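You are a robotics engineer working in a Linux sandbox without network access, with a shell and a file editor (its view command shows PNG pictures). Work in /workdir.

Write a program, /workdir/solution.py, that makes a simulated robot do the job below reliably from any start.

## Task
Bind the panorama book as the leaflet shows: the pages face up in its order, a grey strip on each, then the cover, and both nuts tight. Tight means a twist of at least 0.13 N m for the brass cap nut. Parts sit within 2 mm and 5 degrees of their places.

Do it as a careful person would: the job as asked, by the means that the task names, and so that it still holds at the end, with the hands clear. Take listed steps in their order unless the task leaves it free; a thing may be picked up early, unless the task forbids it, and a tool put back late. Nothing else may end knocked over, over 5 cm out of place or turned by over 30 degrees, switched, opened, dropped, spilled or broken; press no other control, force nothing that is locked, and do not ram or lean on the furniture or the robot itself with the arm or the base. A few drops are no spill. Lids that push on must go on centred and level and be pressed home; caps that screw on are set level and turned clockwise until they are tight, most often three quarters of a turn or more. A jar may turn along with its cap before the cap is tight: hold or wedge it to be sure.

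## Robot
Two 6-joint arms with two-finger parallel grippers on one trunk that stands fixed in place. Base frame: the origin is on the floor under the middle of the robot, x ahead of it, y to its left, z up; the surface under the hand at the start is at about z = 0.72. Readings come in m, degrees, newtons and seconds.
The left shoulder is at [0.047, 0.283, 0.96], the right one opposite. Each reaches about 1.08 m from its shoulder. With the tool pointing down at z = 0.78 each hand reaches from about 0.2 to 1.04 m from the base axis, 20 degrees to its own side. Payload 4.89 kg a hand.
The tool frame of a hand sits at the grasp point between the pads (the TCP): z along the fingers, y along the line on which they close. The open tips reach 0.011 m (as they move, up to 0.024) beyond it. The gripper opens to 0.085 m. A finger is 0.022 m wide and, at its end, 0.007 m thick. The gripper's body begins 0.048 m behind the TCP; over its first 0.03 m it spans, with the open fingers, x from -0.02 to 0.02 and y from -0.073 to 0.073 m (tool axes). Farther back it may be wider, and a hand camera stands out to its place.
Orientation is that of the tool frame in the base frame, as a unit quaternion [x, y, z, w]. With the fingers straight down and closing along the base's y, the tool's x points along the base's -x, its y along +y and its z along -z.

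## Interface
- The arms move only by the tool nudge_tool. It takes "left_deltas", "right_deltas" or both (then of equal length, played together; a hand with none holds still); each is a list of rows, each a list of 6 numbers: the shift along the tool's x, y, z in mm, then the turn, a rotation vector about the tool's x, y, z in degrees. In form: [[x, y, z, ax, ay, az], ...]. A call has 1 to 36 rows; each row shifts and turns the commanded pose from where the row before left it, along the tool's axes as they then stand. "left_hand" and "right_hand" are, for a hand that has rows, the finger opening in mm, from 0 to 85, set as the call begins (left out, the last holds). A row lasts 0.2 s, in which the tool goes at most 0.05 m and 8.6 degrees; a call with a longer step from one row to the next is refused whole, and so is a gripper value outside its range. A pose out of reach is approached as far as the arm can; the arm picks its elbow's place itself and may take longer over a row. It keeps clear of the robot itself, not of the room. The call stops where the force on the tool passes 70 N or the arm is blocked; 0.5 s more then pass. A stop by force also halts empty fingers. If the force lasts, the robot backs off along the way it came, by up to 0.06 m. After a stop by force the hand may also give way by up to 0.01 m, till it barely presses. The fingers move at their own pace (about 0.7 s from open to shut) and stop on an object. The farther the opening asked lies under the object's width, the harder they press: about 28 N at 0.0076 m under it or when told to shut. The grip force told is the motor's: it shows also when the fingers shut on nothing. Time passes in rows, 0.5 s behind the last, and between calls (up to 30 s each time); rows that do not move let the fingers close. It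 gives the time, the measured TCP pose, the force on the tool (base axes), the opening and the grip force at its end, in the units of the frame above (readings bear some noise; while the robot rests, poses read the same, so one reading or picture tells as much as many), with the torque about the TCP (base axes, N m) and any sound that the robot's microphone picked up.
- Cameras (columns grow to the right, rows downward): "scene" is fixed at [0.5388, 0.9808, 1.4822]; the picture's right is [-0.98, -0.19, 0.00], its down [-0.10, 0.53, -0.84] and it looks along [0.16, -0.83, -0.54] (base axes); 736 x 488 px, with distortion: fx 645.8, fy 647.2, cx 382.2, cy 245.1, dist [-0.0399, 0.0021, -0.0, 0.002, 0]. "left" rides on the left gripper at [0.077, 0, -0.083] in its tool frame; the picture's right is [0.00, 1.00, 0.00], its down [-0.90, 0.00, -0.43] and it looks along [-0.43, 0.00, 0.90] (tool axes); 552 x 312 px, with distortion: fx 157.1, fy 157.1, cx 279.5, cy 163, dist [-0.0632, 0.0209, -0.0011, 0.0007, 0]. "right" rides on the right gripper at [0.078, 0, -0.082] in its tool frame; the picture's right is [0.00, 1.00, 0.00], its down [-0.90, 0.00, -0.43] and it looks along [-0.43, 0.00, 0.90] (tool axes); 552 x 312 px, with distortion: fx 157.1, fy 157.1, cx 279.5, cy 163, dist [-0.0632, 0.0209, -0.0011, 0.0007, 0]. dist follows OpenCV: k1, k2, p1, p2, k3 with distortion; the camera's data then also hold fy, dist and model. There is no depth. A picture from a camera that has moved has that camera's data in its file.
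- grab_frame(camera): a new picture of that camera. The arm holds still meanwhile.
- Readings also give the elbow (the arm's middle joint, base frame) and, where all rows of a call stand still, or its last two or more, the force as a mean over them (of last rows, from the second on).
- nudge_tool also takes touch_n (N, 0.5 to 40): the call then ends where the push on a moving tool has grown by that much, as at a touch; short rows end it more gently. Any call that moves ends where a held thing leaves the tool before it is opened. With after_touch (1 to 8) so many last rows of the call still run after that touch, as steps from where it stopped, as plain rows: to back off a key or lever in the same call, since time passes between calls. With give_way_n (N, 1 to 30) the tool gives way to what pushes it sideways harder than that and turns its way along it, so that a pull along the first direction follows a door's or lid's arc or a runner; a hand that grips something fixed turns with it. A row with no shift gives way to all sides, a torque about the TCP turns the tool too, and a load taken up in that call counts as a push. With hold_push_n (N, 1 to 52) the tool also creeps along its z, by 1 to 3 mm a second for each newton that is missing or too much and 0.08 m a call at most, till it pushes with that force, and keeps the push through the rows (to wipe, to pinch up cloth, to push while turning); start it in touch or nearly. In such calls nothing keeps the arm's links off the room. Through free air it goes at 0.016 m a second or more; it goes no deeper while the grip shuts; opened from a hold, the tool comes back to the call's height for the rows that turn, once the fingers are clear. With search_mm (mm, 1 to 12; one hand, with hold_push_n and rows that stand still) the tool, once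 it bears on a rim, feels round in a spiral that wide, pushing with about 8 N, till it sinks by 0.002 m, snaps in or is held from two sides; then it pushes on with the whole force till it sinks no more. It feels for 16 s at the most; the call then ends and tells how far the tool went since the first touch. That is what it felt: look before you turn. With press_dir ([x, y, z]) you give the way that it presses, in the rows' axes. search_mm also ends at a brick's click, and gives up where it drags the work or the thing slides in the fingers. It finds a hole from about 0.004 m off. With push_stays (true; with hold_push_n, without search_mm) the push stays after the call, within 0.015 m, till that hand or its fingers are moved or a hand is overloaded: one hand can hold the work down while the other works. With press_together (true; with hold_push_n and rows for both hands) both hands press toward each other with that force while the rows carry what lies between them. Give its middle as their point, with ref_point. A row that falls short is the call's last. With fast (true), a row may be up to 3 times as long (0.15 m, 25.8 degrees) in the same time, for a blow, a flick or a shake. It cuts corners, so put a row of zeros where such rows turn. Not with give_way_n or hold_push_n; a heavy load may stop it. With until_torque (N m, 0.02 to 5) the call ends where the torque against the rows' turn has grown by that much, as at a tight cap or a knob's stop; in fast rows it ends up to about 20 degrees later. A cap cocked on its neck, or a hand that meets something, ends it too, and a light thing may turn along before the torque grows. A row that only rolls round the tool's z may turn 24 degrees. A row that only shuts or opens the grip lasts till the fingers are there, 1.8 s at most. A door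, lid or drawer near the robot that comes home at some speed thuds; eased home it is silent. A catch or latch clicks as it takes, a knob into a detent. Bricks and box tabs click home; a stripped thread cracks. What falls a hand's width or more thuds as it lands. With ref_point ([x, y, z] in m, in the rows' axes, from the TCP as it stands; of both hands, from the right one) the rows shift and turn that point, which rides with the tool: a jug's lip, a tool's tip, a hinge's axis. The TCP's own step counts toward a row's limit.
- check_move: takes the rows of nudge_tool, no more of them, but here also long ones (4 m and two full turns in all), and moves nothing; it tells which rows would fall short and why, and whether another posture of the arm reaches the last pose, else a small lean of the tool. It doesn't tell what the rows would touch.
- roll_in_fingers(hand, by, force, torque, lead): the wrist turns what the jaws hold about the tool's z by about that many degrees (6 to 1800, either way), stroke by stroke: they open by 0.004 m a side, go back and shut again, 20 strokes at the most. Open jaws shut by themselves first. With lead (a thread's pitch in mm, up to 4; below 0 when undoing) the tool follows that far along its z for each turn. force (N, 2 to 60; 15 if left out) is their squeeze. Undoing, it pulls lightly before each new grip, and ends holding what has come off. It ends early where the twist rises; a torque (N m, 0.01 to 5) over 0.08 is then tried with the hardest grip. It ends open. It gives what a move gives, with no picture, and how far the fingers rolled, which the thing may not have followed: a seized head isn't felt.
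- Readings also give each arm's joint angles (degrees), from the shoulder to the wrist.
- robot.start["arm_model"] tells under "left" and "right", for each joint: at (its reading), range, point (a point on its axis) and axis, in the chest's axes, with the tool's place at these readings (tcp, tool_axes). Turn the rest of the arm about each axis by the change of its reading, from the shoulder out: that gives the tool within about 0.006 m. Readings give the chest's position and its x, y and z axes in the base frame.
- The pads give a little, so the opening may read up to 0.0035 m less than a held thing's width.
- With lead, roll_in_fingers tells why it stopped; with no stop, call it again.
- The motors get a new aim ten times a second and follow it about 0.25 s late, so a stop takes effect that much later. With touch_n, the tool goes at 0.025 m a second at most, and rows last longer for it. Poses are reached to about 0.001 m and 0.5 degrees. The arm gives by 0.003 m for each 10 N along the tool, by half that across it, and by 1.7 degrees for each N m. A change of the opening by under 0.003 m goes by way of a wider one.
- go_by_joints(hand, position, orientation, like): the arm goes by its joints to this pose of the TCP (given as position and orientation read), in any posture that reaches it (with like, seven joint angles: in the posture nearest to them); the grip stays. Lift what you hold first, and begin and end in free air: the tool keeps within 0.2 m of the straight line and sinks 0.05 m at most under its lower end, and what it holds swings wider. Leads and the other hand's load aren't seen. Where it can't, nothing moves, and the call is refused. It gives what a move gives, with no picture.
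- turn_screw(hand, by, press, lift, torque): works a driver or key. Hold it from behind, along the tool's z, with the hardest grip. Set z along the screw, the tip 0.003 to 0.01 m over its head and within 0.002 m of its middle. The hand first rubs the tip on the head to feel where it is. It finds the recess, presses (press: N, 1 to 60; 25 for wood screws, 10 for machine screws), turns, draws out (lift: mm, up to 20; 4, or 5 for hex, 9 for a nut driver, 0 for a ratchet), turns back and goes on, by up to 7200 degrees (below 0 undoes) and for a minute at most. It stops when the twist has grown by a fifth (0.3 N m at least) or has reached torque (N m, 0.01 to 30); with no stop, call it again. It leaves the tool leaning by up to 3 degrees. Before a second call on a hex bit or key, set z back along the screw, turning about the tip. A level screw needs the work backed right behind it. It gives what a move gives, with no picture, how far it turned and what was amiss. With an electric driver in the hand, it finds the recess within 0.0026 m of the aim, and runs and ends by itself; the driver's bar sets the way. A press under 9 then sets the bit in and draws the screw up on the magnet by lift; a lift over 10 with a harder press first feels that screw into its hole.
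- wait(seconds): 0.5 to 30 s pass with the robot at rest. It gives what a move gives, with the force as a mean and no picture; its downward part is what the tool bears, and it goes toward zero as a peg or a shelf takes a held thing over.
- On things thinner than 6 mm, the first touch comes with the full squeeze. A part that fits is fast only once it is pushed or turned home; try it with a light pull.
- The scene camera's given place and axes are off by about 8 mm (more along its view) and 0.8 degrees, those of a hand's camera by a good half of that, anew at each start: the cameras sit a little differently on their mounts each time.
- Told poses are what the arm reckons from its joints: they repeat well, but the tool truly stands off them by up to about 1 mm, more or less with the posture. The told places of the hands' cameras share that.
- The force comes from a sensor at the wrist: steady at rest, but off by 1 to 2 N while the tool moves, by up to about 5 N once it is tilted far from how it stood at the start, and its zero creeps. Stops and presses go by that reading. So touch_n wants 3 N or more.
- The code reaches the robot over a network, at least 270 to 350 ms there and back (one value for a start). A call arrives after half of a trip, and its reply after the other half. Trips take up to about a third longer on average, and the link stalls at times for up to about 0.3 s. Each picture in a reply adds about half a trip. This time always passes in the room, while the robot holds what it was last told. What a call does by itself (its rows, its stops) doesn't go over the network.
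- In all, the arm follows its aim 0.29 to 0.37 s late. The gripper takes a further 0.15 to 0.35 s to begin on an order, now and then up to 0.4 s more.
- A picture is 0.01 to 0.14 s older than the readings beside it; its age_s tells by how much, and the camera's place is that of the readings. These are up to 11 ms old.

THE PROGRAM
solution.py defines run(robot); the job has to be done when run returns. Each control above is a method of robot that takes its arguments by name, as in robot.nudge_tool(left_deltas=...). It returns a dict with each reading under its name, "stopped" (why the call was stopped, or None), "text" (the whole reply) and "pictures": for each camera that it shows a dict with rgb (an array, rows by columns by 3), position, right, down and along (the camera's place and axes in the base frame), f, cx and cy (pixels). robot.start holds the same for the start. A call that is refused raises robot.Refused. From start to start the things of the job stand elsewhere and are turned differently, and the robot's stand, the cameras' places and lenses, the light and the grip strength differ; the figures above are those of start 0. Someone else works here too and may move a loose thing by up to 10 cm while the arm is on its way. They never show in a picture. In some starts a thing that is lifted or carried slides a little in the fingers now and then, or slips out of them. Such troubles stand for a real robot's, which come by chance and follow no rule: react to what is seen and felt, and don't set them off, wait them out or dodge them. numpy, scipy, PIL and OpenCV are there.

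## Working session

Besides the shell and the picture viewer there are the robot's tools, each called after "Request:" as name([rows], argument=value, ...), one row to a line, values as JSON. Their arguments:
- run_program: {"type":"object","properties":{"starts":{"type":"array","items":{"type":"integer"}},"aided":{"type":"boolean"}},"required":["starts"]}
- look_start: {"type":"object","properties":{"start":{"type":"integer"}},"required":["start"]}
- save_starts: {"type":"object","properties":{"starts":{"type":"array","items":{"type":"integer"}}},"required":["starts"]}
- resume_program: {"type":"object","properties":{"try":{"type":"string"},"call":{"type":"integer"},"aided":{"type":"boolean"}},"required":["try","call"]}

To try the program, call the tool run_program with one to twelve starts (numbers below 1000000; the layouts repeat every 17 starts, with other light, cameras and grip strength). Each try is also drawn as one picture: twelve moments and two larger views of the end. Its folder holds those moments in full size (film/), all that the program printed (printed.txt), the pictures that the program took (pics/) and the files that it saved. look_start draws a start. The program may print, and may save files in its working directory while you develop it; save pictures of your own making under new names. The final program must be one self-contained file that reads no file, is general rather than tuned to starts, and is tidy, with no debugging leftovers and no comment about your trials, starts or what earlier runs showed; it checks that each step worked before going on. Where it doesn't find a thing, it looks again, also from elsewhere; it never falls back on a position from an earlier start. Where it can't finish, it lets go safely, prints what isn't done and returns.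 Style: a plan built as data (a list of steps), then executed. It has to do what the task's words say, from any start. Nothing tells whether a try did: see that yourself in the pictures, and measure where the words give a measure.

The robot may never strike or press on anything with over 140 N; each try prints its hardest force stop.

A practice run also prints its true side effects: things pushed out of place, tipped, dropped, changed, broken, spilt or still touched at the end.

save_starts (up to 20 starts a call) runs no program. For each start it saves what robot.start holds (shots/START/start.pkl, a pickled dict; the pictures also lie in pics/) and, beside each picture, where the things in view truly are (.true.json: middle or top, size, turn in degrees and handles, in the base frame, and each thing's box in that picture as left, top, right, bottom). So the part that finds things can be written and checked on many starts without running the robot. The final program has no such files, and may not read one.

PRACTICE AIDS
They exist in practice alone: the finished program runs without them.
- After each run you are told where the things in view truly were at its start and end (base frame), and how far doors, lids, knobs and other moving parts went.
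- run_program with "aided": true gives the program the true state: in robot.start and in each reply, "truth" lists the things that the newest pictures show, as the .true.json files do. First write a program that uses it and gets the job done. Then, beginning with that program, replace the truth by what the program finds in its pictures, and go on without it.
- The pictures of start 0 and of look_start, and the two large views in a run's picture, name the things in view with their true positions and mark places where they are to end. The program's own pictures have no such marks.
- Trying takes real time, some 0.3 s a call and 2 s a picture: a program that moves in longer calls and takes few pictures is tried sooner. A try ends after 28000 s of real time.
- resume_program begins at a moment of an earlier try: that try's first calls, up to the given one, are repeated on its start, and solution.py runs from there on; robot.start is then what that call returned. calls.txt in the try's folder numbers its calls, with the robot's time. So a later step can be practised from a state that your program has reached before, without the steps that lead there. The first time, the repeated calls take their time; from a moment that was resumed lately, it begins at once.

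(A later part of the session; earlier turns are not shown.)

```bash
cd /workdir; cat src/45_grasps.py src/50_job.py; cat dev/rec.py dev/mk.py dev/rl.py
```

```text
# ------------------------------------------------------------------------------------ grasps

def gripper_points(opening, closed=None):
    """Points on the gripper's underside in the tool frame, over all the way that its fingers close."""
    closed = opening if closed is None else closed
    tip, half = tip_reach(closed), opening / 2
    finger = np.vstack([lattice(np.linspace(-11, 11, 5), np.linspace(closed / 2, half + 7.5, 4), [tip]),
                        lattice((-11, 0, 11), (half, half + 7.5), (tip - 7, tip - 14)),
                        lattice((-15, 0, 15), (half + 10, half + 20), (tip - 22, tip - 34)),
                        lattice((-20, 20), (12, 42, 73), [-45])])
    return np.vstack([finger, finger * (1, -1, 1), lattice((60, 97), (-20, 0, 20), (-58, -100))])


def stacked(axes, positions):
    places = np.tile(np.eye(4), (len(axes), 1, 1))
    places[:, :3, :3], places[:, :3, 3] = axes, positions
    return places


class Relief:
    """How high the things on the table stand, mm by mm."""

    ORIGIN, SIZE = np.array([400, -800]), np.array([900, 1600])

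    def __init__(self, things):
        heights = np.full(self.SIZE, TABLE, np.float32)
        for thing in things:
            normal = thing.pose[:3, 2]
            for box in thing.shape.solids:
                points = apply(thing.pose, corners(box)) - (*self.ORIGIN, 0)
                low, high = (np.clip(bound[:2].round().astype(int), 0, self.SIZE) for bound in (points.min(0), points.max(0) + 1))
                if np.all(high > low):
                    outline = cv2.convexHull(((points[:, :2] - low)[:, ::-1] * 16).astype(np.int32))
                    inside = cv2.fillConvexPoly(np.zeros(high - low, np.uint8), outline, 1, shift=4)
                    cells = lattice(*map(range, low, high)).reshape(*(high - low), 2)
                    top = np.minimum(points[1, 2] - (cells - points[1, :2]) @ normal[:2] / normal[2], points[:, 2].max())
                    window = heights[low[0]:high[0], low[1]:high[1]]
                    window[:] = np.maximum(window, inside * top)
        self.maps = {0: heights}

    def room(self, places, points, margin):
        """For each pose, how far the lowest of the points stays above all that is within the margin."""
        if margin not in self.maps:
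            disc = np.linalg.norm(lattice(*[range(-margin, margin + 1)] * 2), axis=1) < margin + 0.5
            self.maps[margin] = cv2.dilate(self.maps[0], disc.reshape(2 * margin + 1, -1).astype(np.uint8))
        places = np.float32(places)
        x, y, z = (places[..., axis, :3] @ np.float32(points).T + places[..., axis, 3:] for axis in range(3))
        rows, columns = (np.clip(c - first + 0.5, 0, size - 1).astype(int) for c, first, size in zip((x, y), self.ORIGIN, self.SIZE))
        return (z - self.maps[margin][rows, columns]).min(-1)


@dataclass
class Span:
    """Two opposite edges to take a part by: their y, their heights, and how low the tips should go."""
    sides: tuple
    tops: tuple
    level: float
    cost: float = 0.0


SPANS = {colour: [Span((-Y, Y), (PAGE, HINGE), -1.5), Span((-Y, 10), (PAGE, PAGE), HINGE, 1.0)] for colour in PAGE_ORDER}
SPANS.update(strip=[Span((-8, 8), (STRIP, STRIP), -1.5)], cover=[Span((-Y, Y), (COVER, COVER), -1.5)],
             nut=[Span((-NUT_RADIUS, NUT_RADIUS), (NUT, NUT), 3.0)])
# The gap between a pad and the part on the way down, the margin kept to other things, and the cost.
APPROACHES = ((5.0, 4, 0.0), (3.0, 2, 0.8), (1.5, 1, 2.5), (1.2, 0, 6.0))


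@dataclass
class Grasp:
    thing: Thing
    tool: np.ndarray
    width: float
    opening: float
    bite: float
    lands: bool
    cost: float

    @property
    def hold(self):
        """The part's pose in the tool frame."""
        return inverse(self.tool) @ self.thing.pose


def grasps(thing, relief):
    """The ways to take a thing without touching others, the best first."""
    if thing.kind == "nut":
        grid = lattice([0], range(0, 360, 10), (0, -6, 6, -12, 12), range(-40, 41, 8), [0])
    else:
        rolls = np.r_[0, -5, 5, -10, 10, np.degrees(np.arctan2(-thing.pose[2, 1], thing.pose[2, 2])) * np.array([0.75, 1])]
        grid = lattice(range(-60, 61, 5), [0], rolls, range(-40, 41, 8), (0, 180))
    offset, spin, roll, pitch, flip = grid.T
    spun = Rotation.from_euler("z", spin, degrees=True)
    axes = (spun * Rotation.from_euler("XYZ", np.c_[roll, pitch, flip], degrees=True)).as_matrix() @ FINGERS_DOWN[:3, :3]
    along = axes[:, :, 2]
    lean = np.degrees(np.arccos(np.clip(-along @ thing.pose[2, :3], -1, 1)))
    corner = np.abs(np.tan(np.radians(pitch))) * (thing.kind != "nut")
    found = []
    for span, (gap, margin, tightness) in itertools.product(SPANS[thing.kind], APPROACHES):
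        def point(y, z):
            return spun.apply(np.c_[offset, np.full((len(offset), 2), (y, z))])

        middle = point(np.mean(span.sides), (np.mean(span.tops) + max(span.level, 0)) / 2)

        def depth(y, z):
            return np.sum((point(y, z) - middle) * along, 1)

        if span.level == HINGE:
            wanted = depth(span.sides[1], HINGE) - 11 * corner - (gap + 7.5) * np.sin(np.radians(np.maximum(-roll, 0)))
        else:
            wanted = np.maximum(*(depth(y, span.level) for y in span.sides)) - 7 * corner
        widths = np.ptp(span.sides) * np.cos(np.radians(roll)) + (min(span.tops) - max(span.level, 0)) * np.abs(np.sin(np.radians(roll)))
        reached, room, tools = wanted.copy(), np.zeros(len(grid)), np.zeros((len(grid), 4, 4))
        for width in np.unique(widths):
            chosen = np.flatnonzero((widths == width) & (lean < 45))
            points = gripper_points(width + 2 * gap, width)
            for _ in range(3):
                reached[chosen] += np.minimum(room[chosen], 0) / np.cos(np.radians(lean[chosen]))
                tools[chosen] = thing.pose @ stacked(axes[chosen], middle[chosen] + (reached[chosen, None] - tip_reach(width)) * along[chosen])
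                room[chosen] = relief.room(tools[chosen], points, margin)
        bites = np.array([(reached + 7 * corner - depth(y, top)) * -along[:, 2] for y, top in zip(span.sides, span.tops)])
        bite = bites.min(0) / (2.5 if thing.kind == "nut" else 1)
        costs = (span.cost + tightness + (offset / 32) ** 2 + (pitch / 22) ** 2 + (lean / 40) ** 2 + np.minimum((roll / 7) ** 2, 5 + np.abs(roll) / 8)
                 + 0.8 * np.maximum(3.3 - bite, 0) ** 2)
        for k in np.flatnonzero((lean < 45) & (room > -0.2) & (bite > 1.0) & (bites.max(0) < 32)):
            found.append(Grasp(thing, tools[k], widths[k], widths[k] + 2 * gap, bites[:, k].min(), room[k] < 1 or span.level == HINGE, costs[k]))
    return sorted(found, key=lambda grasp: grasp.cost)

# --------------------------------------------------------------------------------------- job

PARK = {"left": tool_pose((500, 600, 1020), 0), "right": tool_pose((500, -600, 1020), 0)}
# Where each camera looks down from to survey the table: x, y, yaw and outward lean.
SURVEY = {"right": ((600, -430, 0, 0), (740, -430, 0, 0), (840, -430, 0, 15), (830, -170, 0, 18),
                    (730, -170, 0, 0), (600, -170, 0, 0), (720, -290, 90, 0), (760, -160, -90, 0)),
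          "left": ((600, 280, 0, 0), (740, 280, 0, 0), (840, 280, 0, 15), (810, 50, 0, 22),
                   (720, 50, 0, 0), (600, 50, 0, 0), (720, 40, 90, 0), (760, 220, -90, 0))}
SURVEY_HEIGHT = 975.0
WIDE = 85.0
SQUEEZE = 5.5
RISE = {"strip": STRIP, "cover": COVER, **dict.fromkeys(PAGE_ORDER, HINGE)}


def fmt(matrix):  # DEV
    return "(%.1f %.1f %.1f | %.2f %.2f %.2f)" % (*matrix[:3, 3], *np.degrees(untwist(matrix)[3:]))  # DEV


class Job:
    def __init__(self, robot):
        self.robot = robot
        self.arms = [Arm(robot, side) for side in ("right", "left")]
        self.scene, self.books, self.stack, self.level = None, {}, [], 0.0

    # ---- moving about

    def relief(self, without=None):
        things = self.scene.things + list(self.scene.fixed.values()) + self.stack if self.scene else []
        return Relief([thing for thing in things if thing is not without])

    def travel(self, arm, target, opening=None, load=None):
        """Takes the hand to the target, no higher over the things than it has to go."""
        for other in self.arms:
            if other is not arm and np.linalg.norm((other.aim - PARK[other.side])[:3, 3]) > 20:
                self.park(other)
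        points = np.vstack([gripper_points(width) for width in (arm.opening, opening or arm.opening)]
                           + ([apply(load.pose, load.shape.points * (1, 1, 0))] if load else []))
        relief = self.relief()
        for back, rise in itertools.product((0, 40, 120), range(0, 160, 10)):
            height = min(arm.aim[2, 3], target[2, 3]) + rise
            first, second = (arm.drawn_in(shifted(end, (-back, 0, max(height - end[2, 3], 0)))) for end in (arm.aim, target))
            room = relief.room([first] + arm.between(first, second, 6.0, 3.0), points, 4)
            if room.min() > 12 or (room.min() > 2 and room.min() > min(room[0], room[-1]) - 1 and not rise + back and len(room) < 8):
                break
        arm.move(first, second, target, opening=opening, step=30.0 if load else 44.0)

    def park(self, arm):
        arm.move(arm.drawn_in(shifted(arm.aim, (-20, 0, max(0, 900 - arm.aim[2, 3]))), 10), PARK[arm.side])

    def viewpoints(self, arm, centre, yaw, offsets=((52, -55, 78), (52, 55, 78))):
        """Poses round a place from which the hand's camera sees it well."""
        relief = self.relief()
        for lean, turned in itertools.product(np.radians(range(0, 46, 5)), (0, 180)):
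            frame = twist(np.r_[centre, lean * np.cross(arm.outward(centre), UP)]) @ turn("z", yaw + turned)
            tools = [frame @ pose(offset) @ FINGERS_DOWN for offset in offsets]
            rooms = relief.room(tools, gripper_points(WIDE), 4)
            tools = [shifted(tool, UP * max(0, 14 - room)) for tool, room in zip(tools, rooms)]
            if rooms.min() > -60 and all(arm.reaches(tool, 6) for tool in tools):
                return sorted(tools, key=lambda tool: np.linalg.norm((tool - arm.aim)[:3, 3]))
        return []

    def look_from(self, arm, tools):
        views = []
        for tool in tools:
            self.travel(arm, tool, WIDE)
            views.append(arm.look())
        return views

    # ---- seeing

    def sweep(self, arm):
        tools = []
        for x, y, yaw, lean in SURVEY[arm.side]:
            place = np.array([x, y, SURVEY_HEIGHT])
            tool = tool_pose((0, 0, 0), yaw, np.radians(lean) * np.cross(arm.outward(place), UP)[:2])
            tools.append(arm.drawn_in(shifted(tool, place - (tool @ arm.camera.told)[:3, 3]), 8))
        return self.look_from(arm, tools)

    def survey(self):
        views = []
        for arm in self.arms:
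            self.robot.tag = "survey"  # DEV
            own = self.sweep(arm)
            arm.camera.calibrate(own)
            views += own
        self.robot.tag = ""  # DEV
        self.scene = Scene(views)
        if "book" not in self.scene.fixed:
            raise Trouble("the book is not to be seen")
        self.scene.update(views)
        for arm in self.arms[::-1]:
            self.measure_book(arm)

    def measure_book(self, arm):
        """Measures the book from the places in which this arm will work on it."""
        book = self.scene.fixed["book"]
        tools = [book.pose @ turn("z", flip) @ pose((0, y, POST + 26)) @ FINGERS_DOWN for flip in (0, 180) for y in (-35, 35)]
        tools = [arm.drawn_in(tool, 6) for tool in tools]
        if max(np.linalg.norm((tool - book.pose)[:2, 3]) for tool in tools) < 80:
            views = self.look_from(arm, tools)
            self.scene.fixed["book"] = measure(book, views, 0.5)
            self.books[arm.side] = self.scene.fixed["book"].pose
            print("book", arm.side, fmt(self.books[arm.side]), *[fmt(inverse(self.books[arm.side]) @ fit_edges(book.shape, self.books[arm.side], views[k:k + 2])) for k in (0, 2)])  # DEV

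    def in_hand(self, arm, load):
        """Looks at what the fingers hold and returns it with its pose in the tool frame."""
        view = arm.look()
        seen = measure(Thing(load.kind, view.tool @ load.pose), [view], 0.6)
        print("  in hand %.2f" % seen.score, fmt(inverse(view.tool @ load.pose) @ seen.pose), "y %.2f yaw %.2f" % (apply(inverse(view.tool), seen.centre)[1], np.degrees((inverse(view.tool) @ seen.pose)[1, 0])))  # DEV
        if seen.score < 0.4:
            raise Trouble(f"the {load.kind} part is not in the fingers")
        return Thing(load.kind, inverse(view.tool) @ seen.pose, seen.score)

    # ---- picking

    def seats(self, arm, kind, height):
        """The poses in which a part fits on the posts, with its underside this far over the back cover."""
        book = self.books[arm.side]
        if kind == "strip":
            return [book @ pose((0, HOLE_Y, height)) @ turn("z", flip) for flip in (0, 180)]
        return [book @ pose((0, 0, height))]

    def way_in(self, arm, kind, hold, width, relief):
        """For a part held like this: its pose over the posts, and how far it can be lowered from there."""
        ways = []
        for seat in self.seats(arm, kind, POST + 3) if arm.side in self.books else ():
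            tool = seat @ inverse(hold)
            drop = min(relief.room(tool, gripper_points(width + 8, width), 2) - 0.7, POST + 3 - self.level - 0.7)
            if drop > 8 and arm.reaches(tool, 6) and arm.reaches(shifted(tool, -UP * drop), 6):
                ways.append((-arm.posture(tool)[0], len(ways), seat, drop))
        return min(ways)[2:] if ways else None

    def choose(self, things, arms):
        """The best arm and grasp for any of these things."""
        relief, best = self.relief(), []
        for thing in things:
            options = grasps(thing, self.relief(thing))
            for arm in arms:
                for grasp in options:
                    if arm.reaches(grasp.tool, 6) and (thing.kind == "nut" or self.way_in(arm, thing.kind, grasp.hold, grasp.width, relief)):
                        best.append((grasp.cost - 0.002 * arm.posture(grasp.tool)[0], len(best), arm, grasp))
                        break
        if not best:
            raise Trouble("no way to take the part")
        return min(best)[2:]

    def pick(self, kind):
        arm, grasp = self.choose(self.scene.of_kind(kind), self.arms)
        centre = grasp.thing.centre
        views = self.look_from(arm, self.viewpoints(arm, centre, yaw_and_lean(grasp.tool)[0]))
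        self.scene.update(views)
        thing = min(self.scene.of_kind(kind), key=lambda thing: np.linalg.norm(thing.centre - centre))
        seen = measure_anew(thing, self.scene.masked(views))
        thing.pose, thing.score = seen.pose, seen.score
        arm, grasp = self.choose([thing], [arm])
        print("pick", kind, arm.side, fmt(thing.pose), "%.2f" % thing.score, "cost %.1f bite %.1f w %.0f" % (grasp.cost, grasp.bite, grasp.width), grasp.lands, fmt(inverse(grasp.hold) @ FINGERS_DOWN))  # DEV
        self.travel(arm, grasp.tool @ pose((0, 0, -30)), grasp.opening)
        views.append(arm.look())
        seen = measure(thing, self.scene.masked(views), 0)
        tool = seen.pose @ inverse(grasp.hold)
        print("  last look", fmt(inverse(thing.pose) @ seen.pose), np.round(rate(seen, views[-1:]), 2))  # DEV
        growth = tip_reach(grasp.width) - tip_reach(grasp.opening)
        arm.move(tool @ pose((0, 0, -20)))
        touched = arm.feel(tool @ pose((0, 0, growth + 2.5 if grasp.lands else 0)), slow=10)
        print("  feel", touched, fmt(inverse(tool) @ arm.measured()), arm.force.round(1), "growth %.1f" % growth)  # DEV
        if touched:
            tool = arm.measured() @ pose((0, 0, -growth - 0.1))
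            arm.move(tool @ pose((0, 0, -2)))
            print("  back", fmt(inverse(tool) @ arm.measured()), arm.force.round(1))  # DEV
            arm.aim = arm.measured()
        arm.move(tool)
        arm.grip(grasp.width - SQUEEZE)
        print("  grip %.1f" % arm.opening, arm.reading[arm.side + "_grip_force"], fmt(inverse(tool) @ arm.measured()), arm.force.round(1))  # DEV
        load = Thing(kind, inverse(arm.measured()) @ seen.pose)
        self.scene.things.remove(thing)
        arm.move(arm.drawn_in(shifted(arm.aim, UP * 25)), step=6.0)
        print("  lifted %.1f" % arm.opening, arm.reading[arm.side + "_grip_force"])  # DEV
        return arm, self.in_hand(arm, load), grasp.width

    # ---- binding

    def thread(self, part):
        arm, load, width = self.pick(part)
        hover, drop = self.way_in(arm, part, load.pose, width, self.relief())
        self.travel(arm, shifted(hover, UP * 8) @ inverse(load.pose), load=load)
        for _ in range(3):
            load = self.in_hand(arm, load)
            arm.move(hover @ inverse(load.pose))
            arm.look()
            print("  hover", fmt(inverse(hover) @ arm.aim @ load.pose))  # DEV
            touched = arm.feel(shifted(hover, -UP * drop) @ inverse(load.pose), slow=drop + 1)
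            load = self.in_hand(arm, load)
            reached = inverse(hover) @ arm.aim @ load.pose
            print("  down %.1f" % drop, touched, fmt(reached), arm.force.round(1))  # DEV
            if reached[2, 3] < -6 and slope(reached) < 3:
                break
            arm.move(shifted(arm.aim, UP * (8 - reached[2, 3])))
        arm.grip(width + 8)
        arm.move(arm.drawn_in(shifted(arm.aim, UP * (drop + 15))))
        arm.grip(WIDE)
        bound = Thing(part, shifted(hover, UP * (self.level - POST - 3)))
        seen = measure(bound, [arm.look()], 0.5)
        print("  bound %.2f" % seen.score, fmt(inverse(bound.pose) @ seen.pose))  # DEV
        self.stack.append(bound)
        self.scene.bound.append(part)
        self.level += RISE[part]

    def screw(self, part, post):
        raise Trouble("not yet")


def run(robot):
    job = Job(robot)
    job.survey()
    for step in PLAN:
        checkpoint(job, step)  # DEV
        getattr(job, step["do"])(**{name: value for name, value in step.items() if name != "do"})

# ---- DEV ----
import pickle as _pk, time as _tm, sys as _sys, traceback as _tb
np.set_printoptions(precision=2,suppress=True,linewidth=200)
class Rec:
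    def __init__(s,r):
        s._r=r; s.start=r.start; s.Refused=r.Refused; s.log=[('start',{},s._strip(r.start),'')]; s.tag=''; s.truth={}; s._note(r.start)
    def _note(s,r):
        for t in r.get('truth') or []: s.truth[(t['name'],tuple(t['centre']))]=t
    def _strip(s,r):
        r=dict(r); r['pictures']={c:{k:v for k,v in p.items() if k!='rgb'} for c,p in (r.get('pictures') or {}).items()}; return r
    def __getattr__(s,n):
        f=getattr(s._r,n)
        def g(**k):
            r=f(**k); s._note(r); s.log.append((n,k,s._strip(r),s.tag)); return r
        return g
_CK={}
def checkpoint(job,step):
    sc=job.scene; n=len(job.robot.log)-1
    _CK[n]=_pk.dumps(dict(step=step,index=next((i for i,p in enumerate(PLAN) if p is step),None),
        arms={a.side:({k:v for k,v in vars(a).items() if k not in('robot','camera','reading')},{k:v for k,v in vars(a.camera).items() if k!='rays'}) for a in job.arms},
        job={k:v for k,v in vars(job).items() if k not in('robot','arms','scene','stack')}, stack=[(t.kind,t.pose,t.score) for t in job.stack],
        things=[(t.kind,t.pose,t.score) for t in sc.things],fixed={k:(t.kind,t.pose,t.score) for k,t in sc.fixed.items()},bound=list(sc.bound),origin=sc.overview.origin,table=sc.table.astype(np.uint8) if sc.table.max()<255 else np.minimum(sc.table,255).astype(np.uint8)))
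    print('== step',step)
def restore(robot,ck):
    job=Job.__new__(Job); job.robot=robot; vars(job).update(ck['job']); job.arms=[]
    for side,(av,cv) in ck['arms'].items():
        a=Arm.__new__(Arm); vars(a).update(av); a.robot=robot; a.reading=robot.start
        a.camera=Camera(dict(position=(0,0,0),right=(1,0,0),down=(0,1,0),along=(0,0,1),f=cv['focal'][0],fy=cv['focal'][1],cx=cv['centre'][0],cy=cv['centre'][1],dist=cv['dist'],rgb=np.zeros(cv['shape'])),np.eye(4)); vars(a.camera).update(cv); job.arms.append(a)
    job.stack=[Thing(*t) for t in ck['stack']]; sc=job.scene=Scene.__new__(Scene); sc.things=[Thing(*t) for t in ck['things']]; sc.fixed={k:Thing(*t) for k,t in ck['fixed'].items()}; sc.bound=ck['bound']
    sc.overview=Chart.__new__(Chart); sc.overview.origin=ck['origin']; sc.table=ck['table'].astype(np.float32)
    return job
_run=run
def run(robot):
    rec=Rec(robot); out=_sys.stdout; f=open('out.txt','w'); t0=_tm.time(); c0=_tm.process_time()
    class W:
        def write(s,t): f.write(t if t=='\n' or t==' ' or not s.nl else '[%d] '%(len(rec.log)-1)+t); s.nl=t.endswith('\n')
        def flush(s): pass
        nl=True
    _sys.stdout=W()
    try: _run(rec)
    except Exception: f.write(_tb.format_exc())
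    finally:
        _sys.stdout=out; f.close(); _pk.dump(rec.log,open('rec.pkl','wb')); _pk.dump(_CK,open('ck.pkl','wb'))
        print(open('out.txt').read()[-150:],'real %.0f cpu %.0f'%(_tm.time()-t0,_tm.process_time()-c0))
"""mk.py [run call] [extra.py]: builds solution.py; with run+call it resumes from that checkpoint."""
import sys,glob,pickle,base64,zlib
a=sys.argv[1:]; s=''.join(open(f).read() for f in sorted(glob.glob('/workdir/src/*.py')))
extra=[x for x in a if x.endswith('.py')]; a=[x for x in a if not x.endswith('.py')]
if a==['final']:
    s=''.join(l for l in s.splitlines(True) if not l.rstrip().endswith('# DEV'))
    while '\n\n\n\n' in s: s=s.replace('\n\n\n\n','\n\n\n')
else:
    if a:
        C=pickle.load(open(sorted(glob.glob('/workdir/runs/'+a[0]+'*'))[0]+'/ck.pkl','rb'))
        s+='\nimport base64,zlib,pickle\nCK=pickle.loads(zlib.decompress(base64.b64decode(%r)))\n'%base64.b64encode(zlib.compress(C[int(a[1])]))
        s+='_Job=Job\ndef run(robot):\n    execute(restore(robot,CK),PLAN[CK["index"]:])\n'
    for x in extra: s+=open('/workdir/dev/'+x).read()
    s+=open('/workdir/dev/rec.py').read()
open('/workdir/solution.py','w').write(s); compile(s,'solution.py','exec')
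from ds import *
def runlog(d):
    d=d if d.startswith('/') else sorted(glob.glob('/workdir/runs/'+d+'*'))[0]
    L=pickle.load(open(d+'/rec.pkl','rb')); fs=sorted(f for f in glob.glob(d+'/pics/*.png') if not os.path.basename(f).startswith('000_'))
    idx=[n for n,l in enumerate(L) if l[0]=='grab_frame']
    return d,L,dict(zip(idx,fs))
def show(d,calls,crop=(130,430,20,312),k=2,n=3,name='a'):
    d,L,P=runlog(d); I=[]
    for c in calls:
        c=max(i for i in P if i<=c); im=cv2.resize(rd(P[c])[crop[2]:crop[3],crop[0]:crop[1]],None,fx=k,fy=k,interpolation=cv2.INTER_CUBIC)
        im=(255*(im/255.)**0.75).astype(np.uint8); cv2.putText(im,str(c),(4,18),0,0.6,(0,255,255),2); I.append(im)
    save(name,grid(I,n))
def calls(d,a,b):
    d,L,P=runlog(d)
    for n in range(a,min(b+1,len(L))):
        name,k,r,_=L[n]
        if name=='grab_frame': print(n,'look',k['camera']); continue
        h=k.get('hand') or ('left' if 'left_deltas' in k else 'right'); D=np.array(k.get(h+'_deltas',[[0]*6]))
        print(n,name[:5],h[0],len(D),D.sum(0).round(1),{a:b for a,b in k.items() if 'deltas' not in a},'t%.1f'%r['t'],(np.array(r[h+'_position'])*1000).round(1),'w%.1f g%.0f'%(r[h+'_gripper_width']*1000,r[h+'_grip_force']),r[h+'_wrist_force'],(r['stopped'] or '')[:60])
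if __name__=='__main__':
    if sys.argv[1]=='show': show(sys.argv[2],list(map(int,sys.argv[3:])))
    if sys.argv[1]=='full': show(sys.argv[2],list(map(int,sys.argv[3:])),(0,552,0,312),1.4,2)
    if sys.argv[1]=='calls': calls(sys.argv[2],int(sys.argv[3]),int(sys.argv[4]))
def ckload(d,call=None):
    C=pickle.load(open(d+'/ck.pkl','rb')); n=max([k for k in C if call is None or k<=call] or [min(C)]); return n,pickle.loads(C[n])
_ns={}; exec(open('/workdir/dev/rec.py').read().split('_CK={}')[1].split('_run=run')[0],globals())
class FakeRobot: pass
def jobat(d,call=None):
    d,L,P=runlog(d); n,ck=ckload(d,call); r=FakeRobot(); r.start=L[0][2]; job=restore(r,ck); cams={a.side:a.camera for a in job.arms}
    def view(c):
        h=L[c][1]['camera']; p=dict(L[c][2]['pictures'][h]); p['rgb']=rd(P[c]); last=next(L[i][2] for i in range(c,-1,-1) if 'left_position' in L[i][2])
        v=View(p,cams[h],last[h+'_gripper_width']*1000,meas(last,h)[:3,3]); v.call=c; v.side=h; return v
    return job,view,L,P
```

```bash
cd /workdir; ls v start0/pics shots | head -80; cat dev/ds.py; cat dev/t15.py; cat dev/e2.py; cat runs/009_start2/out.txt | head -150
```

```text
shots:
0
1
10
11
12
13
14
15
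16
2
3
4
5
6
7
8
9

start0/pics:
000_left.json
000_left.png
000_right.json
000_right.png
000_scene.json
000_scene.png

v:
a.png
b.png
map0.png
map1.png
map2.png
sc0.png
sc1.png
sc2.png
import pickle,glob,os,time,sys,numpy as np
for _f in sorted(glob.glob('/workdir/src/*.py')): exec(compile(open(_f).read(),_f,'exec'))
np.set_printoptions(precision=2,suppress=True,linewidth=190)
def rundir(s): return sorted(glob.glob('/workdir/runs/00[678]_start%d'%(s+17)))[0]
def meas(r,h): return pose(np.array(r[h+'_position'])*1000,Rotation.from_quat(r[h+'_orientation']).as_matrix())
def rd(p): return cv2.imread(p)[:,:,::-1].copy()
def load(d,calib=True):
    if isinstance(d,int): d=rundir(d)
    L=pickle.load(open(d+'/rec.pkl','rb')); s=L[0][2]; cams={}; V={'left':[],'right':[]}; last=s; T={}
    for h in V: s['pictures'][h]['rgb']=rd(d+'/pics/000_%s.png'%h); cams[h]=Camera(s['pictures'][h],meas(s,h))
    fs=sorted(f for f in glob.glob(d+'/pics/*.png') if not os.path.basename(f).startswith('000_')); i=0
    for n,(name,k,r,tag) in enumerate(L):
        for t in r.get('truth') or []: T[(t['name'],tuple(t['centre']))]=t
        if name=='grab_frame':
            h=k['camera']; p=r['pictures'][h]; p['rgb']=rd(fs[i]); assert h in fs[i]; i+=1
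            v=View(p,cams[h],last[h+'_gripper_width']*1000,meas(last,h)[:3,3]); v.tag=tag; v.call=n; v.side=h; v.last=last; V[h].append(v)
        elif 'left_position' in r: last=r
    c='/workdir/dev/cache/cal_'+os.path.basename(d)+'.pkl'
    if calib:
        if os.path.exists(c):
            for h,(a,b) in pickle.load(open(c,'rb')).items(): cams[h].fix,cams[h].told=a,b
            for h in V:
                for v in V[h]: v.clear=cams[h].clear_of_gripper(v.opening)
                if V[h]: cams[h].tone=table_tone([v for v in V[h] if v.tag=='survey'])
        else:
            for h in V:
                if V[h]: cams[h].calibrate([v for v in V[h] if v.tag=='survey'])
            pickle.dump({h:(cams[h].fix,cams[h].told) for h in V},open(c,'wb'))
    return V,cams,list(T.values()),s
def save(name,img): cv2.imwrite('/workdir/v/'+name+'.png',np.clip(img,0,255).astype(np.uint8)[:,:,::-1])
def grid(I,n):
    I=list(I)+[np.zeros_like(I[0])]*(-len(I)%n)
    return np.vstack([np.hstack(I[i:i+n]) for i in range(0,len(I),n)])

PAL=np.array([(120,70,40),(230,190,130),(255,255,255),(110,130,150),(255,110,140),(255,0,0),(255,255,0),(0,200,0),(0,80,255),(160,0,255)],float)
def paint(v): return np.einsum('khw,kc->hwc',v.layers.reshape(-1,312,552)[:len(PAL)]/255,PAL)*(0.4+0.6*v.clear[...,None])

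def overlay(v,things,k=2):
    im=cv2.resize(v.rgb,None,fx=k,fy=k,interpolation=cv2.INTER_CUBIC).clip(0,255).astype(np.uint8).copy()
    for t in things:
        P=t.shape.outline(t.pose,v)[0]; Q=apply(t.pose,P); px=v.project(Q); ok=apply(inverse(v.pose),Q)[:,2]>30
        for p in px[ok]: cv2.circle(im,tuple(((p+0.5)*k*16-8).astype(int)),12,(0,255,255) if t.kind!='strip' else (0,255,0),-1,cv2.LINE_AA,4)
    return im
def truth_of(T):
    o=[]
    for t in T:
        n=t['name']; k=n.split()[0] if 'album page' in n else 'strip' if 'spacer' in n else 'cover' if 'front' in n else 'book' if 'back' in n else 'nut' if 'nut' in n else ('short rest' if 'strip' in n else 'rest') if 'rest' in n else 'leaflet' if 'leaflet' in n else None
        if k: o.append((k,np.array(t['centre'])*1000,t))
    return o
from ds import *
class FakeRobot: pass
r=FakeRobot(); r.start=pickle.load(open('/workdir/shots/0/start.pkl','rb'))
arms={s:Arm(r,s) for s in ('left','right')}
R=pickle.load(open('cache/ref.pkl','rb'))
def descr(g):
    h=inverse(g.hold); e=Rotation.from_matrix(h[:3,:3]@FINGERS_DOWN[:3,:3]).as_euler('XYZ',degrees=True); tip=apply(h,(0,0,tip_reach(g.width)))
    return 'c%.1f x%.0f r%.0f p%.0f w%.0f gap%.1f bite%.1f'%(g.cost,tip[0],e[0],e[1],g.width,(g.opening-g.width)/2,g.bite)
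if __name__=='__main__':
  for s in range(17):
    things=[Thing(*t) for t in R[s]]; out=[]; t0=time.time()
    for t in things:
        if t.kind not in SPANS: continue
        G=grasps(t,Relief([x for x in things if x is not t]))
        g=next((g for g in G if any(a.reaches(g.tool) for a in arms.values())),None)
        if g is None or g.cost>2.4: out.append('%s%s t%.0f: %s'%(t.kind,t.centre.round(),slope(t.pose),descr(g) if g else 'NONE %d'%len(G)))
    print(s,'%.0fs'%(time.time()-t0),' | '.join(out))

def run(robot):
    job=restore(robot,CK); arm=job.arms[1]; job.arms[0].aim=job.arms[0].measured(); arm.aim=arm.measured()
    job.scene.things=[t for t in job.scene.things if t.kind!='nut' or (t.pose[2,3]<724 and t.pose[0,3]<900)]
    arm,load,width=job.pick('nut'); h=arm.side
    seat=job.books[h]@pose((-45,20,POST+3)); print(fmt(seat),fmt(load.pose))
    tool=tool_pose((0,0,0),-60); tool=shifted(tool,seat[:3,3]-(tool@load.pose)[:3,3])
    job.travel(arm,shifted(tool,UP*6),load=load); load=job.in_hand(arm,load)
    tool=shifted(tool,seat[:3,3]-(tool@load.pose)[:3,3]); arm.move(tool)
    v=arm.look(); print('hover',fmt(inverse(tool)@v.tool))
    checkpoint(job,dict(load=load.pose,tool=tool))
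    t=arm.feel(shifted(tool,-UP*12),slow=13); print(t,fmt(inverse(tool)@arm.measured()),arm.force); arm.look()
    for i in range(6):
        r=arm.reading=robot.nudge_tool(**{h+'_deltas':[[0,0,0,0,0,10.]]*3+[[0.]*6]*0,'hold_push_n':5})
        print(i,fmt(inverse(tool)@arm.measured()),r[h+'_wrist_force'],r[h+'_ft_torque'],r['stopped'],r['text'].split('chest axes')[1][70:300])
    arm.look()
    for i in range(3):
        r=arm.reading=robot.roll_in_fingers(hand=h,by=360,force=15,torque=0.2,lead=1.0)
        print(i,fmt(inverse(tool)@arm.measured()),r[h+'_wrist_force'],r[h+'_ft_torque'],r['stopped'],r['t'],r['text'].split('chest axes')[1][55:500]); arm.look()
    arm.aim=arm.measured(); arm.move(shifted(arm.aim,UP*40),opening=50); arm.look()
[42] book left (839.7 -0.4 740.9 | -0.00 -0.00 -90.10) (-0.3 0.1 0.3 | 0.00 0.00 -0.13) (0.3 -0.1 0.2 | 0.00 0.00 0.19)
[51] book right (840.6 0.2 740.8 | -0.00 -0.00 -90.15) (-0.4 -0.2 0.5 | 0.00 0.00 -0.03) (0.2 0.2 0.1 | 0.00 0.00 0.09)
[51] == step {'do': 'thread', 'part': 'red'}
[56] pick red left (876.7 311.9 737.1 | 1.34 13.40 1.63) 0.95 cost 0.1 bite 3.5 w 56 False (-0.0 0.0 18.3 | 0.00 -0.00 -0.00)
[58]   last look (0.0 -0.1 -0.1 | 0.10 -0.00 -0.01) [1.   0.92]
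[60]   feel False (-0.7 0.0 -0.3 | -0.08 0.15 0.11) [-0.1 -1.5 -1.6] growth 2.4
[62]   grip 56.0 19.4 (-0.6 0.1 -0.4 | 0.09 0.15 -0.33) [ 0.  -1.3 -1.2]
[63]   lifted 56.0 18.5
[64]   in hand 0.88 (0.6 0.0 -0.1 | 0.04 -0.03 0.09) y 0.01 yaw -0.25
[66]   in hand 0.91 (0.0 0.0 0.1 | -0.07 -0.02 -0.01) y 0.02 yaw -0.25
[68]   hover (-0.8 -0.2 -0.1 | 0.03 0.30 -0.39)
[71]   in hand 0.86 (-0.1 -0.0 0.2 | -0.25 0.12 0.03) y -0.01 yaw -0.22
[71]   down 40.2 False (-0.8 -0.4 -40.5 | -0.21 0.40 0.13) [ 0.2 -0.1  0.2]
[75]   bound 0.88 (-0.7 -0.6 0.4 | 0.20 0.03 0.17)
[75] == step {'do': 'thread', 'part': 'strip'}
[79] pick strip left (693.1 54.8 736.9 | 0.06 -0.08 176.60) 0.90 cost 0.0 bite 5.0 w 16 False (-0.0 0.0 22.8 | 0.00 -0.00 -0.00)
[81]   last look (-0.0 -0.1 -0.0 | 0.46 -0.01 0.00) [1.   0.91]
[83]   feel False (0.8 -0.1 -0.5 | -0.16 0.18 -0.31) [-0.4  0.   0.1] growth 0.5
[85]   grip 16.0 18.4 (0.8 -0.1 -0.4 | -0.16 0.18 -0.31) [-0.2 -0.1  0. ]
[86]   lifted 16.0 18.8
[87]   in hand 0.85 (-0.6 -0.2 -0.0 | -0.28 -0.06 0.14) y -0.07 yaw -0.17
[89]   in hand 0.86 (0.0 -0.1 -0.6 | -0.26 -0.44 -0.05) y -0.12 yaw -0.21
[91]   hover (-0.2 0.7 0.1 | -0.01 -0.16 0.15)
[93]   in hand 0.86 (-0.1 0.1 0.5 | 0.62 0.39 0.06) y -0.01 yaw -0.15
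[93]   down 34.5 False (-0.6 0.8 -34.8 | 0.60 0.22 0.21) [0.  0.  0.8]
[97]   bound 0.78 (-1.9 -0.6 13.2 | -1.00 9.90 0.50)
[97] == step {'do': 'thread', 'part': 'yellow'}
[102] pick yellow right (678.1 -108.5 739.4 | 3.90 0.18 -23.28) 0.95 cost 0.0 bite 3.5 w 56 False (-0.0 -0.0 18.3 | 0.00 -0.00 0.00)
[104]   last look (-0.1 -0.0 0.1 | -0.07 -0.07 -0.05) [1.   0.95]
[106]   feel False (-0.3 -1.1 -0.1 | -0.06 0.24 -0.13) [0.2 0.1 0.6] growth 2.4
[108]   grip 56.0 19.1 (-0.2 -0.7 -0.9 | -0.19 0.15 -0.24) [-0.1  0.5  1.8]
[109]   lifted 56.0 19.7
[110]   in hand 0.97 (-0.0 -0.7 1.4 | 0.46 0.31 0.34) y -0.09 yaw 0.10
[112]   in hand 0.96 (0.1 -0.0 -0.1 | -0.33 -0.20 -0.11) y -0.08 yaw -0.01
[114]   hover (0.5 -0.3 0.2 | -0.09 0.03 0.16)
[116]   in hand 0.91 (-0.6 0.3 -1.2 | 3.14 -0.64 -0.11) y 0.04 yaw -0.14
[116]   down 33.6 False (-1.0 0.0 -34.8 | 3.05 -0.60 0.06) [0.7 0.  0.4]
[118]   in hand 0.95 (0.9 0.0 -0.5 | -0.70 0.10 0.07) y 0.13 yaw -0.06
[120]   hover (-0.1 0.2 0.1 | 0.09 -0.06 -0.38)
[122]   in hand 0.85 (-0.8 -0.0 0.8 | -0.49 -0.55 -0.12) y 0.08 yaw -0.20
[122]   down 33.6 False (-0.8 -1.0 -32.7 | -0.39 -0.59 0.01) [ 0.4 -0.4  0.6]
[126]   bound 0.86 (-1.0 -1.2 2.9 | -2.07 0.71 0.14)
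[126] == step {'do': 'thread', 'part': 'strip'}
[131] pick strip left (690.1 7.9 737.0 | -0.18 -1.30 176.55) 0.90 cost 0.0 bite 5.0 w 16 False (-0.0 0.0 22.8 | 0.00 -0.00 -0.00)
[133]   last look (-0.4 -0.0 0.1 | 0.63 -0.07 0.01) [1.   0.91]
[135]   feel False (1.0 -0.1 0.4 | 0.47 -0.04 -0.23) [-0.2 -0.1  0.6] growth 0.5
[137]   grip 16.0 18.3 (1.1 -0.1 0.3 | 0.47 -0.04 -0.23) [-0.1  0.1  0.4]
[138]   lifted 16.0 18.1
[139]   in hand 0.85 (-0.4 -0.7 0.2 | -7.90 0.09 0.10) y -0.22 yaw -0.14
[141]   in hand 0.90 (0.1 0.5 -0.9 | 6.71 -0.44 -0.04) y -0.04 yaw -0.14
[143]   hover (-0.1 0.3 -0.7 | -0.02 0.07 0.10)
[145]   in hand 0.87 (-0.5 -0.6 5.8 | 1.89 4.69 0.38) y -0.60 yaw 0.25
[145]   down 25.9 False (-1.0 -0.3 -20.6 | 1.89 4.77 0.48) [-0.3  0.2  0.6]
[147]   in hand 0.83 (0.8 0.4 -5.5 | 1.08 -4.43 -0.22) y -0.10 yaw -0.10
[149]   hover (-0.0 -0.2 -0.5 | 0.14 -0.08 -0.29)
[151]   in hand 0.86 (-0.2 -0.1 1.6 | -2.14 1.28 0.17) y -0.21 yaw 0.09
[151]   down 25.9 False (0.1 -0.8 -24.5 | -1.99 1.18 0.38) [0.1 0.  0.1]
[155]   bound 0.81 (-1.3 -1.1 9.5 | -1.46 8.30 0.30)
[155] == step {'do': 'thread', 'part': 'green'}
[159] pick green left (660.3 269.8 736.7 | 0.56 -0.67 -95.66) 0.97 cost 0.0 bite 3.5 w 56 False (-0.0 0.0 18.3 | 0.00 -0.00 0.00)
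[161]   last look (0.1 0.0 0.1 | -0.08 0.01 0.02) [1.   0.95]
[163]   feel False (0.6 0.5 -0.0 | -0.03 0.14 0.19) [-0.1  0.2  0.4] growth 2.4
[165]   grip 56.0 18.1 (0.6 0.5 0.1 | -0.03 0.14 0.19) [-0.   0.2  0.4]
[166]   lifted 56.0 18.8
[167]   in hand 0.94 (-0.3 0.5 0.2 | -0.25 0.08 -0.07) y -0.01 yaw 0.12
[169]   in hand 0.92 (-0.0 0.0 0.0 | -0.08 -0.01 0.01) y 0.01 yaw 0.14
[171]   hover (-0.3 0.2 -0.5 | 0.12 -0.16 0.05)
[173]   in hand 0.86 (-0.1 0.0 0.1 | 0.24 0.00 0.01) y 0.01 yaw 0.15
[173]   down 28.4 False (-0.2 -0.0 -28.7 | 0.36 -0.17 0.07) [0.6 0.  0. ]
[177]   bound 0.89 (-0.2 0.2 0.4 | 0.06 -0.10 -0.08)
[177] == step {'do': 'thread', 'part': 'strip'}
[182] pick strip right (685.0 -85.0 736.9 | 0.08 1.80 171.72) 0.66 cost 0.0 bite 5.0 w 16 False (0.0 -0.0 22.8 | 0.00 -0.00 0.00)
[184]   last look (0.0 -0.1 -0.0 | 1.30 -0.10 0.02) [1.   0.67]
[186]   feel False (-0.1 0.4 -0.5 | 0.41 -0.24 -0.23) [ 1.  -0.1 -0.4] growth 0.5
[188]   grip 16.0 22.1 (-0.1 0.4 -0.5 | 0.41 -0.24 -0.23) [ 0.7 -0.2 -0.1]
[189]   lifted 16.0 22.0
[190]   in hand 0.71 (-0.1 0.0 -3.0 | -1.37 3.38 -0.16) y -0.14 yaw -0.40
[192]   in hand 0.71 (0.2 -0.1 2.9 | -3.97 -3.64 -0.02) y -0.09 yaw -0.24
[194]   hover (-1.0 1.4 -0.4 | -0.15 -0.08 -0.04)
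[196]   in hand 0.66 (0.5 0.1 -1.1 | 2.22 -0.76 0.14) y -0.19 yaw -0.05
[196]   down 26.3 True (-0.7 2.3 -5.2 | 2.45 -0.73 0.09) [ 1.4 -0.3  1.1]
[198]   in hand 0.69 (-0.2 0.2 0.1 | 2.88 -0.16 0.00) y -0.07 yaw -0.04
[200]   hover (0.3 -1.2 0.5 | 0.30 0.25 0.11)
[202]   in hand 0.75 (-0.8 0.2 3.3 | -2.79 2.24 -0.08) y 0.18 yaw -0.17
[202]   down 26.3 True (-0.3 0.8 -18.3 | -2.92 2.28 -0.44) [ 2.6 -0.1 -0.4]
[204]   in hand 0.69 (-0.1 -0.3 -1.3 | -3.40 -1.09 -0.04) y -0.05 yaw -0.12
[206]   hover (-0.5 1.4 1.2 | -1.20 0.03 0.21)
[208]   in hand 0.68 (1.0 0.2 -0.7 | 3.77 0.24 -0.00) y 0.01 yaw -0.15
[208]   down 26.3 True (-3.0 7.8 -3.9 | 2.55 0.22 0.19) [ 1.1 -0.4  0.8]
[213]   bound 0.19 (0.4 0.4 3.8 | -4.85 3.25 0.00)
[213] == step {'do': 'thread', 'part': 'blue'}
[217] pick blue right (884.5 -306.2 737.3 | -0.05 0.03 75.72) 0.97 cost 0.0 bite 3.5 w 56 False (0.0 0.0 18.3 | 0.00 -0.00 -0.00)
[219]   last look (-0.0 -0.1 -0.0 | 0.05 -0.03 0.01) [1.   0.96]
[221]   feel False (0.5 -0.1 0.2 | -0.31 -0.14 0.02) [ 0.6 -0.3  0.5] growth 2.4
[223]   grip 56.0 18.9 (0.5 -0.1 0.1 | -0.31 -0.14 0.02) [0.7 0.  0.4]
[224]   lifted 56.0 18.6
[225]   in hand 0.95 (-0.6 -0.0 -0.1 | -0.01 -0.06 -0.01) y 0.03 yaw 0.01
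[227]   in hand 0.96 (0.0 0.0 0.0 | 0.01 0.06 -0.01) y 0.05 yaw 0.00
[229]   hover (-0.2 0.4 -0.2 | 0.04 -0.24 -0.14)
[231]   in hand 0.89 (-0.2 0.0 0.2 | 0.47 -0.05 -0.00) y 0.03 yaw 0.00
[231]   down 23.1 True (-0.3 0.2 -21.4 | 0.32 0.05 0.40) [1.1 0.5 1.5]
[235]   bound 0.95 (-0.4 0.1 4.3 | 7.58 -0.01 0.27)
[235] == step {'do': 'thread', 'part': 'strip'}
[240] pick strip left (906.6 162.9 720.3 | 1.83 2.00 93.83) 0.87 cost 0.1 bite 3.3 w 16 True (-0.0 0.7 24.2 | -1.82 -0.00 0.00)
[242]   last look (0.0 0.0 -0.0 | -0.23 0.12 0.01) [1.   0.88]
[244]   feel True (-0.7 -0.6 0.2 | 0.13 -0.07 -0.27) [-0.3  0.5  0.9] growth 0.5
[245]   back (0.2 0.2 -1.3 | 0.00 0.00 0.00) [-0.1  0.3  0. ]
[247]   grip 16.0 18.8 (0.1 0.2 -0.5 | -0.08 0.08 0.57) [ 0.1  0.1 -0. ]
[248]   lifted 16.0 18.8
[249]   in hand 0.85 (0.3 -0.5 -0.3 | -1.65 -0.21 -0.00) y -0.02 yaw 0.29
[251]   in hand 0.87 (-0.1 -0.0 -0.4 | -0.37 -0.55 -0.08) y -0.02 yaw 0.21
[253]   hover (-0.3 -0.1 -0.7 | -0.54 0.03 -0.23)
[255]   in hand 0.86 (0.0 0.2 2.2 | 0.98 1.99 -0.23) y 0.16 yaw -0.01
[255]   down 20.5 False (-0.0 0.1 -16.3 | 1.22 1.70 0.03) [0.1 0.4 3.3]
[259]   bound 0.89 (-0.4 1.2 10.9 | -0.23 5.95 0.52)
[259] == step {'do': 'thread', 'part': 'purple'}
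[263] pick purple left (747.9 261.1 737.0 | 0.31 -0.39 -95.66) 0.97 cost 0.0 bite 3.5 w 56 False (-0.0 -0.0 18.3 | -0.00 -0.00 0.00)
[265]   last look (-0.1 -0.1 -0.0 | -0.04 -0.08 -0.00) [1.   0.95]
[267]   feel False (-0.6 1.2 0.2 | -0.09 0.13 0.26) [-0.2  0.4  0.1] growth 2.4
[269]   grip 56.0 18.6 (0.2 0.7 -0.1 | -0.09 0.13 0.26) [0.  0.4 0.3]
[270]   lifted 56.0 19.0
[271]   in hand 0.94 (0.0 0.7 0.1 | -0.26 0.10 -0.19) y -0.01 yaw 0.07
[273]   in hand 0.92 (-0.0 -0.0 0.2 | -0.14 0.11 0.03) y -0.01 yaw 0.10
[275]   hover (0.3 -0.1 0.2 | 0.17 0.17 0.20)
[277]   in hand 0.92 (-0.1 -0.0 0.1 | 0.03 0.04 0.02) y -0.03 yaw 0.12
[277]   down 17.6 True (0.3 0.0 -15.4 | 0.05 -0.21 -0.14) [-0.4 -0.1  1.4]
[281]   bound 0.93 (-0.0 -0.3 3.6 | 6.56 0.06 -0.27)
[281] == step {'do': 'thread', 'part': 'strip'}
[286] pick strip right (917.5 -15.8 720.0 | 0.92 0.95 75.80) 0.61 cost 0.5 bite 2.8 w 16 True (-13.3 0.5 25.5 | -1.21 -8.00 0.08)
[288]   last look (0.1 -0.0 0.0 | 0.10 -0.00 -0.03) [1.   0.71]
[290]   feel True (1.1 -0.1 -0.0 | 0.43 -0.05 0.07) [0.8 0.9 1.1] growth 0.5
[291]   back (-0.1 0.0 -1.7 | 0.00 0.00 0.00) [0.4 0.5 0.2]
[293]   grip 16.0 18.3 (-0.2 0.1 0.0 | 0.00 0.00 0.00) [0.6 0.6 0.6]
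[294]   lifted 16.0 18.5
[295]   in hand 0.73 (-0.9 0.0 0.8 | 0.32 0.11 0.07) y 0.17 yaw 0.21
[297]   in hand 0.72 (-0.4 0.1 0.3 | 1.45 -0.13 -0.07) y 0.25 yaw 0.13
[299]   hover (0.0 0.2 0.2 | 0.02 -0.16 -0.03)
[301]   in hand 0.73 (-1.0 0.5 1.5 | 7.68 0.62 -0.09) y 0.39 yaw 0.12
[301]   down 12.6 True (-0.7 0.1 -8.4 | 7.72 0.47 -0.08) [1.  0.8 1.1]
[303]   in hand 0.71 (0.7 -0.5 -0.9 | -7.18 -0.11 -0.06) y 0.28 yaw 0.05
[305]   hover (0.3 -0.5 0.2 | 0.07 0.15 -0.13)
[307]   in hand 0.69 (0.1 0.1 0.2 | 3.45 -0.07 0.04) y 0.29 yaw 0.09
[307]   down 12.6 True (0.1 -0.0 -8.9 | 3.52 0.08 -0.10) [0.7 0.6 0.1]
[309]   in hand 0.72 (0.0 -0.1 -0.4 | -0.82 -0.12 -0.02) y 0.26 yaw 0.05
[311]   hover (0.0 -0.3 1.0 | 0.00 -0.16 0.38)
[313]   in hand 0.74 (0.4 0.0 -0.2 | 0.52 -0.18 0.01) y 0.26 yaw 0.04
[313]   down 12.6 True (0.2 -0.3 -9.0 | 0.34 0.12 -0.11) [1.4 1.  1.6]
[317]   bound 0.67 (-0.3 -0.1 8.4 | -4.70 2.00 -0.07)
[317] == step {'do': 'thread', 'part': 'cover'}
[321] pick cover right (698.1 -283.0 732.5 | 3.00 10.31 175.63) 1.20 cost 0.1 bite 3.0 w 56 True (-0.0 0.0 20.8 | 0.00 -0.00 180.00)
```

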